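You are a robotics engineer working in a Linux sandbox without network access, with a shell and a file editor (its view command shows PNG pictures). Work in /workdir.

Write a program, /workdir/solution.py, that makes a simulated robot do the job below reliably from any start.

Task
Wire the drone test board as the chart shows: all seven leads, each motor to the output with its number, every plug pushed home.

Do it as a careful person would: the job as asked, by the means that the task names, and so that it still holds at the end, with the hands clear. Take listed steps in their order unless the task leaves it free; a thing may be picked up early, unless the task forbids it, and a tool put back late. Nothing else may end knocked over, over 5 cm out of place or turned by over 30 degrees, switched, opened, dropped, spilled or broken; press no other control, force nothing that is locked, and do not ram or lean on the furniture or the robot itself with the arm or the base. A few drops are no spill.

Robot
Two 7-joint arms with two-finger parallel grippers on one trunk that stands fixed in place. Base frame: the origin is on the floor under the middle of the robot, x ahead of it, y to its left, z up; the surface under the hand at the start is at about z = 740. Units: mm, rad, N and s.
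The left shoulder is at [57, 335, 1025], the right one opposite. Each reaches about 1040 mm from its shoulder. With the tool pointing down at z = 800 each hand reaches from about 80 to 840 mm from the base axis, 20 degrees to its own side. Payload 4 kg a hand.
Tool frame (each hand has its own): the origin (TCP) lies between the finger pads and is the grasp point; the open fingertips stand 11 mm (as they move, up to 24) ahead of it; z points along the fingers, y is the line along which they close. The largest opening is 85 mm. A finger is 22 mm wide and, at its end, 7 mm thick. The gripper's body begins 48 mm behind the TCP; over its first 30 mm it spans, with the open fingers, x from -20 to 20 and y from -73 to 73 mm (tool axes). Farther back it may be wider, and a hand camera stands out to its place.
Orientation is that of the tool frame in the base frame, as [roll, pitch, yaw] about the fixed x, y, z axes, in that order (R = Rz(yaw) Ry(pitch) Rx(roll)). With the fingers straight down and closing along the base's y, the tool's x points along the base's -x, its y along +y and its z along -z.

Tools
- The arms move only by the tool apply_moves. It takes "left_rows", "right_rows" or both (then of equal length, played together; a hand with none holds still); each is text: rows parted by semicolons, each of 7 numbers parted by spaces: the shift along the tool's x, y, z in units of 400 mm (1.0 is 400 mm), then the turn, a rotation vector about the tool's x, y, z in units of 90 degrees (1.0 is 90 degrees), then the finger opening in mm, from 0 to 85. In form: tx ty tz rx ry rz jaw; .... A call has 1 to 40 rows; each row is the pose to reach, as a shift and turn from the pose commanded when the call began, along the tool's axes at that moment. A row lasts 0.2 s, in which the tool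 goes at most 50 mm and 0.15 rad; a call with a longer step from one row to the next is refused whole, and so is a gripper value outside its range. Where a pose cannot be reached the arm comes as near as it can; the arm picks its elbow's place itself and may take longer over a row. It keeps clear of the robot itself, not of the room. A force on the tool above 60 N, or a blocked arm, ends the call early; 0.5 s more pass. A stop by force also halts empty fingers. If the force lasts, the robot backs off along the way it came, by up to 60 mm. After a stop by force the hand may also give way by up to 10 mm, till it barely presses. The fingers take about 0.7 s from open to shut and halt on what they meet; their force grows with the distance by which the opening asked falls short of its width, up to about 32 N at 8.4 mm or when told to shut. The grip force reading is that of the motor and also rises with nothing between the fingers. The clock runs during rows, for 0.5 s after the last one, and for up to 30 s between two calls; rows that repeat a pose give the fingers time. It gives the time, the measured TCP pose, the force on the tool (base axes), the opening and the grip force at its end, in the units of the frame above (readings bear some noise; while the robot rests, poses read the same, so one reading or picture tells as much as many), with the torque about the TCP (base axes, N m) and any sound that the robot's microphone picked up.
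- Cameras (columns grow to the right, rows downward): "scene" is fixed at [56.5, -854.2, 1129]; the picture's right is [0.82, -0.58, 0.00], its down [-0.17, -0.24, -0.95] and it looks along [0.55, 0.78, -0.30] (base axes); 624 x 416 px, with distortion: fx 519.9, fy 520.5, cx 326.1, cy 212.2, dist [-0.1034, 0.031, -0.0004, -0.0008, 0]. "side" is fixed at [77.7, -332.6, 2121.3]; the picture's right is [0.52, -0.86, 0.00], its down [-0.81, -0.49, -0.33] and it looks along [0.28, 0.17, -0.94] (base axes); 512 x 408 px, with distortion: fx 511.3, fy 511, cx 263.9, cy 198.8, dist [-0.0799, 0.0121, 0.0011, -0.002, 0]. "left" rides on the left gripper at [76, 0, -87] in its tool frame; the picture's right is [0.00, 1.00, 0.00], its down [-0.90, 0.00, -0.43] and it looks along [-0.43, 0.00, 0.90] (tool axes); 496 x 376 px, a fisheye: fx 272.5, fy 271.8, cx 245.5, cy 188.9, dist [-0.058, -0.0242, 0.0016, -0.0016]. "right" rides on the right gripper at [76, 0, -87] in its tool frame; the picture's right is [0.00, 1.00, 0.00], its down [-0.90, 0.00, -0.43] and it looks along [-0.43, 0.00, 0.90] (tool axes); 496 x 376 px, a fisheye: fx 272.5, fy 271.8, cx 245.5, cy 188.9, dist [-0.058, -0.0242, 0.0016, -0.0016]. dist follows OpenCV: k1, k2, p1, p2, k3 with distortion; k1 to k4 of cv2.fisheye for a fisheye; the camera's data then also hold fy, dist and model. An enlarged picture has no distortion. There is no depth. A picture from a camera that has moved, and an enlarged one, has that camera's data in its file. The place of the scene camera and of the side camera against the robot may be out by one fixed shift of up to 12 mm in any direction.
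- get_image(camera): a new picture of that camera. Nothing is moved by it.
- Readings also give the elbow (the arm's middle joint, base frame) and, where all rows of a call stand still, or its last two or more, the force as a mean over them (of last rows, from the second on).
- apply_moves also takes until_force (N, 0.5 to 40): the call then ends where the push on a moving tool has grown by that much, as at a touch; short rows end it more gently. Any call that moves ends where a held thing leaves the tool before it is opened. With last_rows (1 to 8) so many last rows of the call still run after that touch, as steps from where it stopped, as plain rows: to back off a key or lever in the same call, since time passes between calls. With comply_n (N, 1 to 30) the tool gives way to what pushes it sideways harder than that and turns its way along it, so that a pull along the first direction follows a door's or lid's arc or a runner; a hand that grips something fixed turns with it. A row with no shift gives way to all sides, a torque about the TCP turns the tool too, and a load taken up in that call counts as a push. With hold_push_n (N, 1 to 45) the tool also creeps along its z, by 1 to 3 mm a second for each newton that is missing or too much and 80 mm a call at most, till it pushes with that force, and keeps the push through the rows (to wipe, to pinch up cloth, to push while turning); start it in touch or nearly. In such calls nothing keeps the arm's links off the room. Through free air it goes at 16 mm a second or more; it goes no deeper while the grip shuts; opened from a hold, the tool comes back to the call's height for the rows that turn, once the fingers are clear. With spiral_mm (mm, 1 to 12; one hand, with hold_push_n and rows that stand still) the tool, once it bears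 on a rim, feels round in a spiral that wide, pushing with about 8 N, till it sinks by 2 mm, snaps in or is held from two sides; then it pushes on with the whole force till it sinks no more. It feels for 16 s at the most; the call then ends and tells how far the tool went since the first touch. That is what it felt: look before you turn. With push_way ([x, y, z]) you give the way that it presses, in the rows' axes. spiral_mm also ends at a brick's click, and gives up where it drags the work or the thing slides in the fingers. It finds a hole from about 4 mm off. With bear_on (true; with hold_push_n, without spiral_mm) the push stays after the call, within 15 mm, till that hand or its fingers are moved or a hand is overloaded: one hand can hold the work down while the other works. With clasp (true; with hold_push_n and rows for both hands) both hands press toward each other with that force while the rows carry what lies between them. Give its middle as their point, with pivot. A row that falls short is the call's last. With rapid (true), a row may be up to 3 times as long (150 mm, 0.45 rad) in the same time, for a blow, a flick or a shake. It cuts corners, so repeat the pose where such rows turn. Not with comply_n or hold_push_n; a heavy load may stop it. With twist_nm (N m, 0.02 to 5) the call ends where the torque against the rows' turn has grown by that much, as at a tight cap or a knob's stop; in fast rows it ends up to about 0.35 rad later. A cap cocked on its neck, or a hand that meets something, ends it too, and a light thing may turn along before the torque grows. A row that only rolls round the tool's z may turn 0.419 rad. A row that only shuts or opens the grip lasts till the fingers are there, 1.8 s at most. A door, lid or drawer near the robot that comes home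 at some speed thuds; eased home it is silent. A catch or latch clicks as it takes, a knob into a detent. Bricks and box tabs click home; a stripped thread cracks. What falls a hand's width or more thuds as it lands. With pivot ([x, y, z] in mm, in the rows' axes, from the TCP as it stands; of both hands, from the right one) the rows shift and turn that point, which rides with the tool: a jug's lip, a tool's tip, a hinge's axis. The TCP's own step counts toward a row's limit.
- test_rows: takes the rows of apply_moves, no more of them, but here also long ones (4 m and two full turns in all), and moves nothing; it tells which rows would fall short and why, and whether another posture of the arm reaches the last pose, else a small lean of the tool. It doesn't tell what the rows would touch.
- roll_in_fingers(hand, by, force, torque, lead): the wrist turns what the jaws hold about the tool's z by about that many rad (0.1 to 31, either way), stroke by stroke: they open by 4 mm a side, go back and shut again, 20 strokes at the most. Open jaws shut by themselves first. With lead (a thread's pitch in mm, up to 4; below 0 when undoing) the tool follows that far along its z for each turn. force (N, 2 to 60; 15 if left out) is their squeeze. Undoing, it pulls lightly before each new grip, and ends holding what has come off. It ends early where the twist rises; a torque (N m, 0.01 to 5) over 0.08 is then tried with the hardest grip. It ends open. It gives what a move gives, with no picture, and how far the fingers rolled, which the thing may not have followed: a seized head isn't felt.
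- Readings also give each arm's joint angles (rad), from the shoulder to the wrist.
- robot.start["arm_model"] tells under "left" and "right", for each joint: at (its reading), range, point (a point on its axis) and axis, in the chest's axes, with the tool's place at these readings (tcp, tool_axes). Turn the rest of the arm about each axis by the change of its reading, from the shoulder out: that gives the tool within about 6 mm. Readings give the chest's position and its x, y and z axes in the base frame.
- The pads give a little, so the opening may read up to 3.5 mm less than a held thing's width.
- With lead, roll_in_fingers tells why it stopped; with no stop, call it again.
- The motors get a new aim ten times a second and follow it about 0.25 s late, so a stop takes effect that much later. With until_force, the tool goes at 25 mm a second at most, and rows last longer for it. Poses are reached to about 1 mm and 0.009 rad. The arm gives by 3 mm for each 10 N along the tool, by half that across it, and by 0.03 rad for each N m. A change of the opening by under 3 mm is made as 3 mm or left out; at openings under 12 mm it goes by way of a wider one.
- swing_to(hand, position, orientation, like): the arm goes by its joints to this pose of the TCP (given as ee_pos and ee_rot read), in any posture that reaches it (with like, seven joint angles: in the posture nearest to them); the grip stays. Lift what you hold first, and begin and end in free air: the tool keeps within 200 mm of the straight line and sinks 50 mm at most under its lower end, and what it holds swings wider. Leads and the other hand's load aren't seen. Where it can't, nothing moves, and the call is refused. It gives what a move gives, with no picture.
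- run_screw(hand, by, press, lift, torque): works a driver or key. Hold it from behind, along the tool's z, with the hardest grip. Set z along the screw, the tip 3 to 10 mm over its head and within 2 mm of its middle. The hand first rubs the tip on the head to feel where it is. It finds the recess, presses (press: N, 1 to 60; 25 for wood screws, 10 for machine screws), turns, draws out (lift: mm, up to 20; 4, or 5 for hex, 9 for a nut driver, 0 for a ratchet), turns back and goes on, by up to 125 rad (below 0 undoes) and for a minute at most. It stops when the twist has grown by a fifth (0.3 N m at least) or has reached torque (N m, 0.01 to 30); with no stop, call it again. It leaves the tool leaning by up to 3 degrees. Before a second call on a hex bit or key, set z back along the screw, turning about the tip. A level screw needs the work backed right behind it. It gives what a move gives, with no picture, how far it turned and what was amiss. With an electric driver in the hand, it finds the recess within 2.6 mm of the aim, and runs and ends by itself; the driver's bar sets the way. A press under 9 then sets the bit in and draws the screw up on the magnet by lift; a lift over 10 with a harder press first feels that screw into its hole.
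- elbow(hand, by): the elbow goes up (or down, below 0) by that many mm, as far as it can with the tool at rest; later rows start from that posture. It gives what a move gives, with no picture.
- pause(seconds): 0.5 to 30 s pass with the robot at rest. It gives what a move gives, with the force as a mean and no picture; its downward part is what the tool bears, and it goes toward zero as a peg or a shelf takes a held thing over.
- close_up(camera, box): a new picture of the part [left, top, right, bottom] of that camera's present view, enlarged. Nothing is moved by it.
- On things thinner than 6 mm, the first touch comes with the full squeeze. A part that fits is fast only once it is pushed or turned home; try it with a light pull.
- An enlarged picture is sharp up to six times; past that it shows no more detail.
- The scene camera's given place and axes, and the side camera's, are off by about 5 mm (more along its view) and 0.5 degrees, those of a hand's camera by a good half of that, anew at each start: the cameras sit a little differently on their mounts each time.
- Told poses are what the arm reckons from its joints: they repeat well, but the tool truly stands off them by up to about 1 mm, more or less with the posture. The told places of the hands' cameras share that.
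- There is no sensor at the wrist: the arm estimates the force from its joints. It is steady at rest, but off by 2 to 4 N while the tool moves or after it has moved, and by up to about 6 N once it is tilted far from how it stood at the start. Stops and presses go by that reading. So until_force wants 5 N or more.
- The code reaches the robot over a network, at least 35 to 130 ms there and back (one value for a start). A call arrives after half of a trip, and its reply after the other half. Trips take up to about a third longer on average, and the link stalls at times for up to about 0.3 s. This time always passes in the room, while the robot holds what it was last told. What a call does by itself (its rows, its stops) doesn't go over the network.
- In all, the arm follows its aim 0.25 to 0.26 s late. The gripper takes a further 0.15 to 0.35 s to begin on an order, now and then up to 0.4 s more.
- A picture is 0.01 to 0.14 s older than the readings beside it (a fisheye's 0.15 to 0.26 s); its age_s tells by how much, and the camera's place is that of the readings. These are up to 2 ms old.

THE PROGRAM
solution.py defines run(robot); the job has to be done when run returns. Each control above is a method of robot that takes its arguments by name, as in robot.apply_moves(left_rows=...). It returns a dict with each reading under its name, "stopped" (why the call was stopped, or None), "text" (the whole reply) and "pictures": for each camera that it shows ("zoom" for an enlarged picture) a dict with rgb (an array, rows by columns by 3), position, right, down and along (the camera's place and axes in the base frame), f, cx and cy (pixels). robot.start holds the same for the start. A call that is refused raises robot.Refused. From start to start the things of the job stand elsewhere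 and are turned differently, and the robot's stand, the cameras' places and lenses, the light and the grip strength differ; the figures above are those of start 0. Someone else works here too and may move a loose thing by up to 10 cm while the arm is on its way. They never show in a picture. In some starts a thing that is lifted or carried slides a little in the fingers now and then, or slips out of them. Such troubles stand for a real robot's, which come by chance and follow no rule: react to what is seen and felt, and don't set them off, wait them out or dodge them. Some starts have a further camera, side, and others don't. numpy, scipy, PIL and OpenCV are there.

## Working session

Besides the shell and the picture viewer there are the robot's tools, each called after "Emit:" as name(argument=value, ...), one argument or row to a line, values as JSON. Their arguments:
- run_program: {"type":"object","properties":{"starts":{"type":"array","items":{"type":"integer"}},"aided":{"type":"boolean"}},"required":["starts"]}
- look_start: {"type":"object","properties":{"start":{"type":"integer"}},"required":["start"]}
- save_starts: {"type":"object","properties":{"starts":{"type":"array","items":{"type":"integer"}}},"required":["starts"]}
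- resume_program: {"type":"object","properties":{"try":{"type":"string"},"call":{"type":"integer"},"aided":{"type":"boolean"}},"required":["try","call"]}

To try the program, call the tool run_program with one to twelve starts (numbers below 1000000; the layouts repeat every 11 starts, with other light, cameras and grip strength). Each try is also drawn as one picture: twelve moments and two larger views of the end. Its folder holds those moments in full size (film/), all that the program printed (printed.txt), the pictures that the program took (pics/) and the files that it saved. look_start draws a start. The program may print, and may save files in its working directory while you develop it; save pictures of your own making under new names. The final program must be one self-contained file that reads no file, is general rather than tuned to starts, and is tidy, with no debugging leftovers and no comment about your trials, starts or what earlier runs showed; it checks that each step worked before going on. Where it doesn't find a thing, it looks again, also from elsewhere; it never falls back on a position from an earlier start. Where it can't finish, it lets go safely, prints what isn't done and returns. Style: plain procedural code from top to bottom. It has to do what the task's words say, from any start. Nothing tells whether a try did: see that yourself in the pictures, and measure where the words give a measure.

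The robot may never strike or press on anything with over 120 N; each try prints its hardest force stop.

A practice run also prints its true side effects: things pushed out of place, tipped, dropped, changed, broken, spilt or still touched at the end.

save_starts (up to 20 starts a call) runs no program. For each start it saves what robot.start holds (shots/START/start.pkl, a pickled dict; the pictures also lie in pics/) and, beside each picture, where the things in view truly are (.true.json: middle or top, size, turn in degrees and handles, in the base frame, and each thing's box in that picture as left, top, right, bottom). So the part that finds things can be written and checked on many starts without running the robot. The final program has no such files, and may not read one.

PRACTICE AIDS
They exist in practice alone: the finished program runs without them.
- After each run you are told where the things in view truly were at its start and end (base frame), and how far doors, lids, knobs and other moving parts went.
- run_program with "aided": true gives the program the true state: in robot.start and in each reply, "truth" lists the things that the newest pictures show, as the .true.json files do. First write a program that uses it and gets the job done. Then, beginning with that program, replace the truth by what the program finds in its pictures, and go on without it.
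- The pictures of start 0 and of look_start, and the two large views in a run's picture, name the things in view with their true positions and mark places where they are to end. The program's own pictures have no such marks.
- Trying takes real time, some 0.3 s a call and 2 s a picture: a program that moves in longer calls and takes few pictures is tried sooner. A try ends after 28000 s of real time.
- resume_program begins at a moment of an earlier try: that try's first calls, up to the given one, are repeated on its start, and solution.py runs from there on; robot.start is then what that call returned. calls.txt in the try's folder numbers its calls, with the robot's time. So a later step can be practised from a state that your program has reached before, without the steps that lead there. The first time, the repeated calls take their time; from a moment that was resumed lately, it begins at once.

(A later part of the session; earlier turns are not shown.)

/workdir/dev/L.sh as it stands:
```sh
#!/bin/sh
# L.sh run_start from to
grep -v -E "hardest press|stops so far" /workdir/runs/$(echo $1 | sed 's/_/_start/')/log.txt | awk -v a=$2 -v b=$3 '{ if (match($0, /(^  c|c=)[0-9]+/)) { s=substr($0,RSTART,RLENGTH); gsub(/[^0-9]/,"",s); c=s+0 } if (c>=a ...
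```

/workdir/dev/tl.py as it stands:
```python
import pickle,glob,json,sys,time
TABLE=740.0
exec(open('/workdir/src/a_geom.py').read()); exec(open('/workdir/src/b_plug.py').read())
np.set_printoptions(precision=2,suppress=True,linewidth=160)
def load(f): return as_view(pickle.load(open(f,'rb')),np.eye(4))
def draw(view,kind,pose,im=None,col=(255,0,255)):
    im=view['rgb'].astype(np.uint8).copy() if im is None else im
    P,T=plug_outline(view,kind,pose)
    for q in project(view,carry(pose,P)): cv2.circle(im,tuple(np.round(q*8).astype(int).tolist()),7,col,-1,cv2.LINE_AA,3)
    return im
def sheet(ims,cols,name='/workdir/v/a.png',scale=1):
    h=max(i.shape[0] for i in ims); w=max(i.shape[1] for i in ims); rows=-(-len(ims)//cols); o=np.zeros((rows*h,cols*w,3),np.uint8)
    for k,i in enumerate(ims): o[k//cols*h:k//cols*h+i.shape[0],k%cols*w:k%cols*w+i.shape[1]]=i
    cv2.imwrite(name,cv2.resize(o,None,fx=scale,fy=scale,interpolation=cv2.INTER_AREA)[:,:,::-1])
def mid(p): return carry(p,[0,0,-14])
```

```bash
cd /workdir; ls runs/023_start5 | grep -v pkl | head -30; ls runs/023_start5/film; cat dev/notes.py; cat dev/raw.py; cat dev/c3.py
```

```text
calls.txt
film
film.png
log.txt
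pics
printed.txt
solution.py
00_0s.png
01_52s.png
02_77s.png
03_125s.png
04_156s.png
05_232s.png
06_305s.png
07_429s.png
08_537s.png
09_738s.png
10_864s.png
11_984s.png
exec(open('/workdir/dev/tl.py').read()); exec(open('/workdir/src/c_board.py').read())
def loadn(f):
    d=pickle.load(open(f,'rb')); d['view']['rgb']=cv2.imdecode(d['view']['rgb'],1).astype(np.float32); return d
def picture(f):
    d=loadn(f); v=d['view']; im=v['rgb'].astype(np.uint8).copy()
    if d['pose'] is not None:
        if d['kind'] in PLUGS: draw(v,d['kind'],d['pose'],im)
        else:
            for q in project(v,carry(d['pose'],socket_outlines([d['kind']])[0])): cv2.circle(im,tuple(np.round(q*8).astype(int).tolist()),7,(0,255,255),-1,cv2.LINE_AA,3)
    cv2.putText(im,f.split('/')[-2][:3]+f.split('/')[-2][9:]+' '+f.split('/')[-1][:-4],(4,18),0,0.6,(255,0,0),2); return im
if __name__=='__main__':
    cols,scale=int(sys.argv[1]),float(sys.argv[2]); F=[]
    for a in sys.argv[3:]:
        run,ns=a.split(':'); run=run.replace('_','_start')
        for n in ns.split(','): F+=glob.glob('/workdir/runs/%s/n%03d_*.pkl'%(run,int(n)))
    sheet([picture(f) for f in F],cols,scale=scale)
exec(open('/workdir/dev/notes.py').read().split("if __name__")[0])
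cols,scale=int(sys.argv[1]),float(sys.argv[2]); F=[]
for a in sys.argv[3:]:
    run,ns=a.split(':'); run=run.replace('_','_start')
    for n in ns.split(','): F+=glob.glob('/workdir/runs/%s/n%03d_*.pkl'%(run,int(n)))
ims=[]
for f in F:
    im=loadn(f)['view']['rgb'].astype(np.uint8).copy(); cv2.putText(im,f.split('/')[-2][:3]+f.split('/')[-2][9:]+' '+f.split('/')[-1][:-4],(4,18),0,0.6,(255,0,0),2); ims.append(im)
sheet(ims,cols,scale=scale)
exec(open('/workdir/dev/ctl.py').read().split("if __name__=='__main__':\n    rig")[0])
h='right'; rig.grip={'left':'good','right':'good'}
def ez(q): return fk(h,q)[2][3][2]
def rep(name,q,poses):
    Q=follow(h,q.copy(),poses,n=10)
    print('%-28s q6 %.2f..%.2f q4max %.2f q5 %.1f..%.1f q7 %.1f..%.1f ez>=%d  sw: %s'%(name,min(-Q[:,5]),max(-Q[:,5]),Q[:,3].max(),Q[:,4].min(),Q[:,4].max(),Q[:,6].min(),Q[:,6].max(),min(ez(q) for q in Q),' '.join('%.0f'%swivel(h,q) for q in Q[::10]))); return Q[-1]
def reset(q,s):
    p,R,_,_=fk(h,q); T=frame(p,R)
    # walk along the self-motion
    for _ in range(400):
        d=s-swivel(h,q)
        if abs(d)<1: break
        p,R,P,A=fk(h,q); J=np.vstack([np.cross(A,p-P).T,300*A.T]); n=np.linalg.svd(J)[2][-1]
        if (swivel(h,q+0.01*n)-swivel(h,q))*d<0: n=-n
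        q=follow(h,q+0.02*n,[T],n=1)[-1]
    return q
if __name__=='__main__':
  ps=passage(rig,h); top=showing_pose(rig,h)
  for yaw,ah,asd,dx,dy in ((0,0,0,0,0),(-30,0,0,0,30),(45,0,0,0,0),(0,20,0,20,0),(0,-10,0,-20,0),(0,0,20,0,30),(0,0,-20,0,-30)):
    g=grasp_pose(plug_at([445+dx,-24+dy,830],turn(Y,-ah)@turn(X,asd)@turn(Z,-yaw)@facing(h)))
    q=solve(h,g,95)
    q=rep('up %s'%((yaw,ah,asd),),q,[shifted(between(g,ps,.5),20*X),ps,top])
    rep('   down',q,[shifted(top,-20*Z),ps,*side_by_side(rig,h)])
  g=grasp_pose(plug_at([445,-24,830],facing(h))); q=rep('up',solve(h,g,95),[shifted(between(g,ps,.5),20*X),ps,top])
  for tw in (-45,-25,25,45,70):
    q2=rep('twist %d'%tw,q,[showing_pose(rig,h,tw)]); rep('   back down',q2,[shifted(top,-20*Z),ps,*side_by_side(rig,h)])
  for s in (80,90,95,105):
    rep('in_front %d'%s,solve(h,in_front(rig,h),s),[ps,top])
  rep('top->front',q,[ps,in_front(rig,h)])
  for s in (80,95,105):
    g=side_by_side(rig,h)[0]; rep('sbs0 up %d'%s,solve(h,g,s),[shifted(between(g,ps,.5),20*X),ps,top])
```

```bash
cd /workdir; cat dev/ctl.py; cat dev/kin.py | head -60; ls shots | head -40
```

```text
exec(open('/workdir/dev/k2.py').read().split("if __name__=='__main__':\n  print")[0])
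LO,HI=np.array(AM['left']['range']).T
def follow(h,q,poses,W=np.ones(7),n=20):
    """minimum-norm following; returns list of q"""
    out=[q.copy()]; p,R,_,_=fk(h,q); a=frame(p,R)
    for b in poses:
        for t in np.linspace(0,1,n+1)[1:]:
            T=between(a,b,t)
            for _ in range(3):
                p,R,P,A=fk(h,q); J=np.vstack([np.cross(A,p-P).T,300*A.T])
                err=np.r_[T[:3,3]-p,300*rotvec(T[:3,:3]@R.T)]
                q=q+W*(J.T@np.linalg.solve((J*W)@J.T+25*np.eye(6),err))
            out.append(q.copy())
        a=b
    return np.array(out)
if __name__=='__main__':
    rig.grip={'left':'good','right':'good'}; h='right'
    def rep(name,T,s,poses,W=np.ones(7)):
        Q=follow(h,solve(h,T,s),poses,W); print(name,' | '.join('%s sw %.0f'%(q[3:],swivel(h,q)) for q in Q[20::20]),'minq6 %.2f'%min(-Q[:,5]))
    g=grasp_pose(plug_at([445,-24,830],facing(h))); ps=passage(rig,h)
    rep('up (obs 91,120)',g,95,[shifted(between(g,ps,.5),20*X),ps,showing_pose(rig,h)])
    rep('down (obs 4,-44)',shifted(showing_pose(rig,h),-20*Z),85,[ps,*side_by_side(rig,h)])
    rep('rest->standby (obs 106-110)',rest_pose(h),80,[grasp_pose(plug_at([445,-30,830],facing(h)),115)])
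    rep('sbs (obs 37)',side_by_side(rig,h)[0],87,side_by_side(rig,h)[1:])
import numpy as np,pickle
from scipy.spatial.transform import Rotation as Rot
d=pickle.load(open('/workdir/shots/0/start.pkl','rb')); AM=d['arm_model']; CH=np.array(d['chest position'])
def rot(ax,a):
    K=np.array([[0,-ax[2],ax[1]],[ax[2],0,-ax[0]],[-ax[1],ax[0],0]]); return np.eye(3)+np.sin(a)*K+(1-np.cos(a))*K@K
def Rx(a): return rot([1,0,0],a)
def Ry(a): return rot([0,1,0],a)
def Rz(a): return rot([0,0,1],a)
def fk(h,q):
    m=AM[h]; R=np.eye(3); t=np.zeros(3); P=[];A=[]
    for i in range(7):
        ax=np.array(m['axis'][i]); ax/=np.linalg.norm(ax); p=np.array(m['point'][i])
        P.append(R@p+t+CH); A.append(R@ax)
        r=rot(ax,q[i]-m['at'][i]); t=t+R@(p-r@p); R=R@r
    return R@np.array(m['tcp'])+t+CH, R@np.array(m['tool_axes']).T, np.array(P), np.array(A)
def elbow_for(h,p,R,sw):
    s=np.array([60,335 if h=='left' else -335,1025.]); w=p-309.5*R[:,2]; L=np.linalg.norm(w-s); n=(w-s)/L
    a=(420.8**2-314.3**2+L*L)/(2*L)
    if abs(a)>420.8: return None
    up=np.array([0,0,1.])-n*n[2]; up/=np.linalg.norm(up); out=np.cross(up,n)*(1 if h=='left' else -1)
    return s+a*n+np.sqrt(420.8**2-a*a)*(up*np.cos(sw)+out*np.sin(sw))
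def ik(h,p,R,sw,q0=None):
    p=np.array(p,float); e=elbow_for(h,p,R,sw)
    if e is None: return None
    q=np.array(AM[h]['at'] if q0 is None else q0,float)
    for it in range(200):
        p1,R1,P,A=fk(h,q)
        J=np.vstack([np.cross(A,p1-P).T,300*A.T,0.05*np.c_[np.cross(A[:3],P[3]-P[:3]).T,np.zeros((3,4))]])
        err=np.r_[p-p1,300*Rot.from_matrix(R@R1.T).as_rotvec(),0.05*(e-P[3])]
        dq=np.linalg.solve(J.T@J+20*np.eye(7),J.T@err); dq*=min(1,0.3/np.abs(dq).max()); q+=dq
        if np.abs(dq).max()<1e-4: break
    if q[5]<0: q[4]+=np.pi;q[5]*=-1;q[6]+=np.pi
    return (q+np.pi)%(2*np.pi)-np.pi
def flip(q):
    q=q.copy(); q[4]+=np.pi;q[5]*=-1;q[6]+=np.pi; return (q+np.pi)%(2*np.pi)-np.pi
D=np.diag([-1.,1,-1]); rad=np.radians
if __name__=='__main__':
    np.set_printoptions(precision=2,suppress=True,linewidth=150)
    phi=rad(32)
    def show(name,h,p,R):
        print(name,h,p,' | '.join('%d: %s'%(s,(lambda q:'--' if q is None else np.array2string(flip(q)[3:]))(ik(h,p,R,rad(s)))) for s in (30,55,80)))
    for h,sg in (('left',1),('right',-1)):
        for y in (260,0,-350):
            show('taker',h,[480,y,830],Rz(-sg*rad(90))@D@Ry(-phi))
            for psi in (60,90):
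                show('holdG%d'%psi,h,[550,y,1070],Ry(-rad(psi))@Rz(-sg*rad(90))@D@Ry(-phi))
            show('holdR',h,[480,y+sg*70,1085],Rz(-sg*rad(90))@D)
        for p in ([645,-107,810],[540,-52,810],[645,75,810],[540,250,810]) if h=='left' else ([645,-180,810],[540,-180,810],[645,0,810],[540,-350,810]):
            show('ins',h,p,D@Ry(-phi))
        for p in ([420,sg*200,765],[420,sg*420,765],[780,sg*300,765]):
            show('pick',h,p,D)
0
1
10
2
3
4
5
6
7
8
9
```

View /workdir/runs/023_start5/film.png

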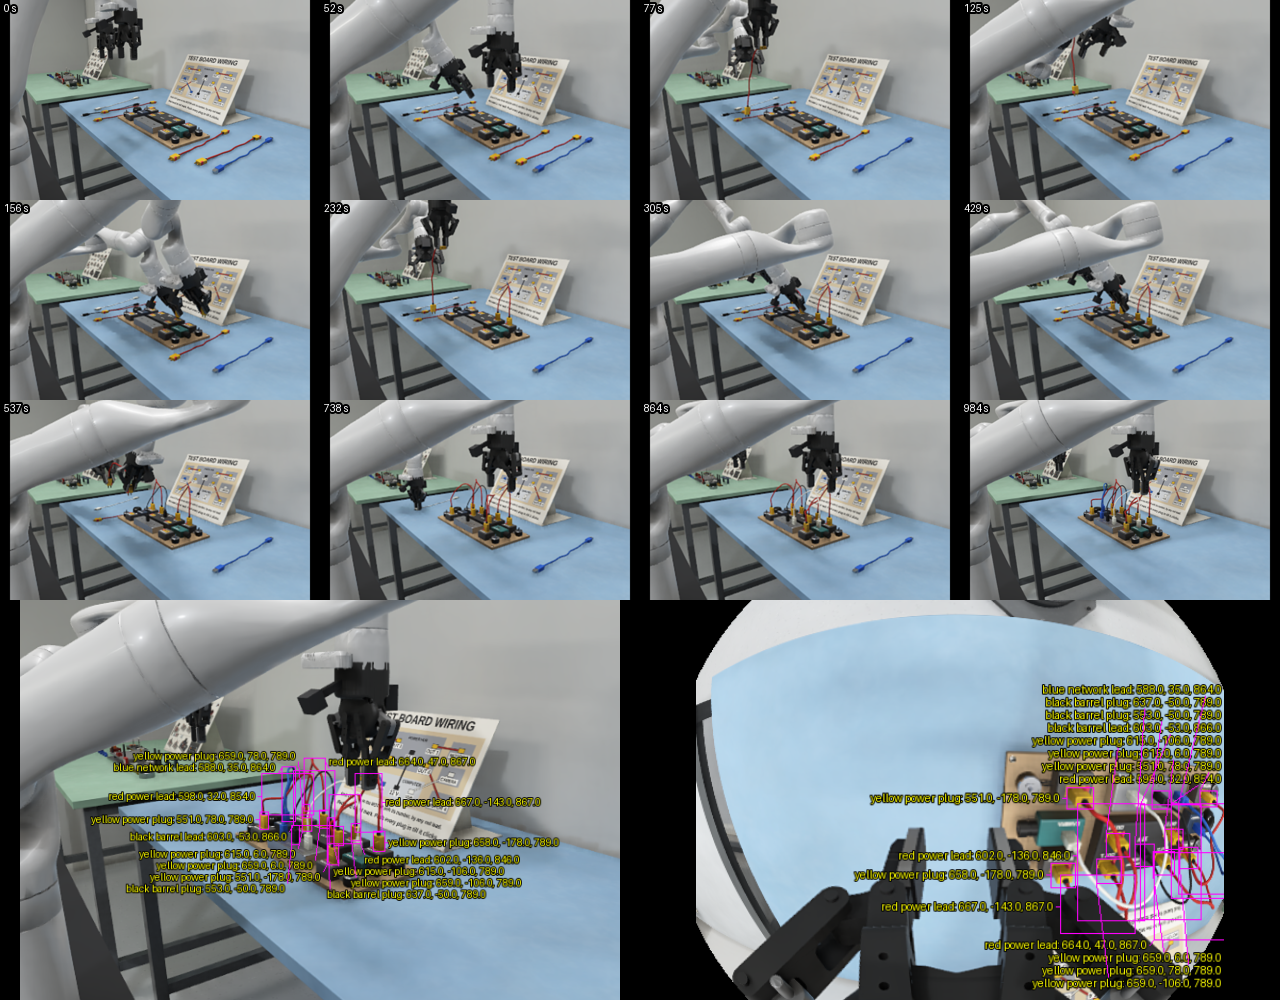

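```bash
cd /workdir; grep -n -E "TROUBLE|lying|survey" runs/023_start4/log.txt | cut -c1-260 | head -40
```

```text
20:n001 t=54.0 c=22 survey None found=[(0.38, 710.0, 243.0), (0.36, 404.0, 185.0), (0.35, 423.0, 230.0)]
21:n002 t=54.0 c=23 survey None found=[(0.53, 409.0, -344.0), (0.44, 507.0, -269.0), (0.44, 697.0, -346.0), (0.37, 784.0, -347.0)]
24:n003 t=58.7 c=26 lying red at [ 410.9 -345.1  744.6] axis [-1.   -0.    0.07] yaw 0 TRUE [ 0.3  0.1 -0. ] tilt 90/86 merits=[0.97 0.98 0.99 0.25 0.25 0.44] edge=False band=-0.99
118:n021 t=184.3 c=103 survey None found=[(0.37, 711.0, 243.0), (0.37, 423.0, 230.0), (0.35, 403.0, 184.0)]
119:n022 t=184.3 c=104 survey None found=[(0.44, 507.0, -270.0), (0.37, 783.0, -346.0), (0.16, 705.0, -63.0)]
122:n023 t=188.4 c=107 lying red at [ 508.9 -268.5  743.7] axis [-0.96  0.28  0.05] yaw -16 TRUE [ 1.3 -0.9  0.8] tilt 90/87 merits=[0.87 0.88 0.88 0.43 0.37 0.39] edge=False band=-0.95
126:t=193.7 c=110 TROUBLE the fingers missed the plug grip={'left': None, 'right': None} stuck=0
133:n024 t=203.6 c=117 survey None found=[(0.38, 710.0, 243.0), (0.36, 423.0, 231.0), (0.36, 403.0, 184.0)]
134:n025 t=203.6 c=118 survey None found=[(0.38, 510.0, -262.0), (0.38, 785.0, -346.0), (0.16, 706.0, -62.0)]
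137:n026 t=208.2 c=121 lying red at [424.7 231.  744.7] axis [-0.99 -0.05  0.1 ] yaw 3 TRUE [ 0.1 -0.9  0.7] tilt 90/84 merits=[0.7  0.89 0.93 0.46 0.34 0.24] edge=False band=-1.01
237:n044 t=340.2 c=200 survey None found=[(0.41, 421.0, 286.0), (0.27, 712.0, 289.0), (0.25, 701.0, 289.0), (0.23, 652.0, 455.0), (0.22, 353.0, 586.0), (0.2, 651.0, 170.0), (0.17, 696.0, 170.0), (0.16, 696.0, 450.0), (0.16, 677.0, 491.0)]
238:n045 t=340.2 c=201 survey None found=[(0.24, 655.0, -459.0), (0.21, 669.0, -451.0), (0.17, 704.0, -455.0), (0.16, 681.0, -499.0), (0.16, 596.0, -188.0), (0.15, 651.0, -158.0)]
241:n046 t=344.6 c=204 lying black at [424.7 285.9 743.7] axis [-1.   -0.01 -0.  ] yaw 1 TRUE [1.3 0.1 0.7] tilt 90/90 merits=[1.19 1.19 1.19 0.98 0.98 1.  ] edge=False band=-0.01
327:n063 t=462.5 c=274 survey None found=[(0.35, 403.0, 185.0), (0.17, 704.0, 30.0)]
328:n064 t=462.5 c=275 survey None found=[(0.39, 509.0, -262.0), (0.38, 784.0, -347.0), (0.16, 704.0, -63.0)]
331:n065 t=466.8 c=278 lying red at [ 509.9 -264.2  744.5] axis [-0.95  0.31  0.06] yaw -18 TRUE [ 0.4 -0.1 -0. ] tilt 90/86 merits=[0.88 0.91 0.92 0.34 0.44 0.47] edge=False band=-0.95
340:t=478.9 c=284 TROUBLE the fingers had no room beside the plug grip={'left': None, 'right': None} stuck=0
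347:n066 t=488.4 c=291 survey None found=[(0.36, 404.0, 185.0), (0.17, 705.0, 30.0)]
348:n067 t=488.4 c=292 survey None found=[(0.38, 784.0, -347.0), (0.38, 509.0, -263.0), (0.17, 705.0, -63.0)]
351:n068 t=493.2 c=295 lying red at [404.9 186.3 745.7] axis [-1.    0.07  0.07] yaw -4 TRUE [-0.8 -0.3 -0.2] tilt 90/86 merits=[0.87 0.9  0.52 0.26 0.35 0.45] edge=False band=-1.08
441:n085 t=613.6 c=367 survey None found=[(0.17, 704.0, 30.0)]
442:n086 t=613.6 c=368 survey None found=[(0.39, 508.0, -263.0), (0.38, 785.0, -347.0), (0.16, 570.0, -159.0)]
445:n087 t=618.4 c=371 lying red at [ 509.9 -265.   744. ] axis [-0.95  0.3   0.05] yaw -18 TRUE [ 0.9 -0.6  0.8] tilt 90/87 merits=[0.88 0.86 0.87 0.43 0.47 0.49] edge=False band=-0.95
454:t=630.3 c=377 TROUBLE the fingers had no room beside the plug grip={'left': None, 'right': None} stuck=0
461:n088 t=639.3 c=384 survey None found=[(0.17, 705.0, 31.0)]
462:n089 t=639.3 c=385 survey None found=[(0.37, 508.0, -267.0), (0.37, 785.0, -347.0), (0.16, 570.0, -158.0)]
465:n090 t=644.0 c=388 lying red at [ 509.9 -265.3  743.6] axis [-0.95  0.3   0.03] yaw -18 TRUE [ 1.4 -0.2  0.9] tilt 90/88 merits=[0.91 0.9  0.91 0.47 0.49 0.52] edge=False band=-0.96
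474:t=655.8 c=394 TROUBLE the fingers had no room beside the plug grip={'left': None, 'right': None} stuck=1
481:n091 t=664.8 c=401 survey None found=[(0.17, 705.0, 31.0)]
482:n092 t=664.8 c=402 survey None found=[(0.4, 507.0, -267.0), (0.39, 784.0, -346.0), (0.16, 570.0, -158.0)]
485:n093 t=669.0 c=405 lying red at [ 510.  -266.   744.1] axis [-0.95  0.29  0.05] yaw -17 TRUE [ 0.9 -0.6  1. ] tilt 90/87 merits=[0.86 0.87 0.88 0.43 0.5  0.5 ] edge=False band=-0.96
489:t=674.2 c=408 TROUBLE the fingers missed the plug grip={'left': None, 'right': None} stuck=2
496:n094 t=683.6 c=415 survey None found=[(0.17, 702.0, 31.0)]
497:n095 t=683.6 c=416 survey None found=[(0.39, 510.0, -262.0), (0.38, 785.0, -347.0), (0.16, 570.0, -159.0)]
500:n096 t=689.1 c=419 lying red at [ 783.7 -346.2  745.2] axis [ 0.96 -0.27 -0.02] yaw -196 TRUE [-0.2  0.4  0.5] tilt 90/89 merits=[1.12 1.12 1.12 0.54 0.54 0.36] edge=False band=1.06
504:n097 t=695.4 c=423 lying red at [ 511.1 -263.3  743.9] axis [-0.95  0.31  0.03] yaw -18 TRUE [ 1.1 -0.3  1.1] tilt 90/88 merits=[0.91 0.9  0.89 0.44 0.52 0.49] edge=False band=-0.97
513:t=707.2 c=429 TROUBLE the fingers had no room beside the plug grip={'left': None, 'right': None} stuck=3
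520:n098 t=716.2 c=436 survey None found=[(0.17, 704.0, 31.0)]
521:n099 t=716.2 c=437 survey None found=[(0.38, 509.0, -263.0), (0.37, 784.0, -347.0), (0.16, 569.0, -159.0)]
524:n100 t=721.6 c=440 lying red at [ 784.  -346.5  744.9] axis [ 0.96 -0.27 -0.01] yaw -196 TRUE [0.2 0.3 0.1] tilt 90/89 merits=[1.1  1.09 1.09 0.48 0.5  0.4 ] edge=False band=1.03
```

```bash
cd /workdir; python3 dev/raw.py 2 1.2 023_4:22,23,65,94; dev/L.sh 023_4 104 112; dev/L.sh 023_4 278 285
```

```text
n022 t=184.3 c=104 survey None found=[(0.44, 507.0, -270.0), (0.37, 783.0, -346.0), (0.16, 705.0, -63.0)]
 c105 t=186.5 l [504.9 309.9 964.2] q=[1.6 -2. -1.7 -1. ] sw=82 w=85.0 | r [507.9 -269.8 965.4] q=[1.6 -2. -1.7 -1.1] sw=81 w=35.1
 c106 t=188.4 r [506.4 -269.6 844.2] q=[1.8 -1.9 -1.6 -1.2] sw=81 w=35.1
n023 t=188.4 c=107 lying red at [508.9 -268.5 743.7] axis [-0.96 0.28 0.05] yaw -16 TRUE [1.3 -0.9 0.8] tilt 90/87 merits=[0.87 0.88 0.88 0.43 0.37 0.39] edge=False band=-0.95
 c108 t=190.8 r [509.4 -269. 783.8] q=[1.8 -1.8 -1.5 -1.5] sw=79 w=32.4
 c109 t=192.4 {'until_force': 8} r [508.9 -267.8 772.6] q=[1.8 -1.7 -1.4 -1.5] sw=79 w=32.4
 c110 t=193.7 r [509. -270. 774.6] q=[1.8 -1.8 -1.4 -1.5] sw=78 w=0.0
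t=193.7 c=110 TROUBLE the fingers missed the plug grip={'left': None, 'right': None} stuck=0
 c111 t=195.3 pause {'seconds': 1} 
 c112 t=196.4 l [505.2 310. 964.7] q=[1.6 -2. -1.7 -1. ] sw=83 w=85.0
n065 t=466.8 c=278 lying red at [509.9 -264.2 744.5] axis [-0.95 0.31 0.06] yaw -18 TRUE [0.4 -0.1 -0. ] tilt 90/86 merits=[0.88 0.91 0.92 0.34 0.44 0.47] edge=False band=-0.95
 c279 t=469.2 r [509.9 -264.3 784.3] q=[1.8 -1.8 -1.4 -1.5] sw=78 w=32.0
 c280 t=471.1 {'until_force': 8} r [510.2 -263.2 772.8] q=[1.8 -1.8 -1.4 -1.5] sw=77 w=31.6
 >> stopped in row 6 (right hand): the force on the tool changed by as much as was asked; the commanded pose now lies on the row's line, as far along as the tool got
 c281 t=472.2 r [510.4 -264.5 798.8] q=[1.8 -1.8 -1.4 -1.5] sw=78 w=32.0
 c282 t=473.6 r [510.6 -264.5 797.8] q=[1.8 -1.8 -1.4 -1.5] sw=78 w=0.0
 c283 t=476.4 {'until_force': 6} r [510.1 -264.8 774.6] q=[1.8 -1.8 -1.4 -1.5] sw=77 w=0.0
 >> stopped in row 11 (right hand): the force on the tool changed by as much as was asked; the commanded pose now lies on the row's line, as far along as the tool got
 c284 t=478.9 r [502.2 -288.2 805. ] q=[1.8 -1.8 -1.4 -1.5] sw=77 w=0.0
t=478.9 c=284 TROUBLE the fingers had no room beside the plug grip={'left': None, 'right': None} stuck=0
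 c285 t=480.5 pause {'seconds': 1} 
```

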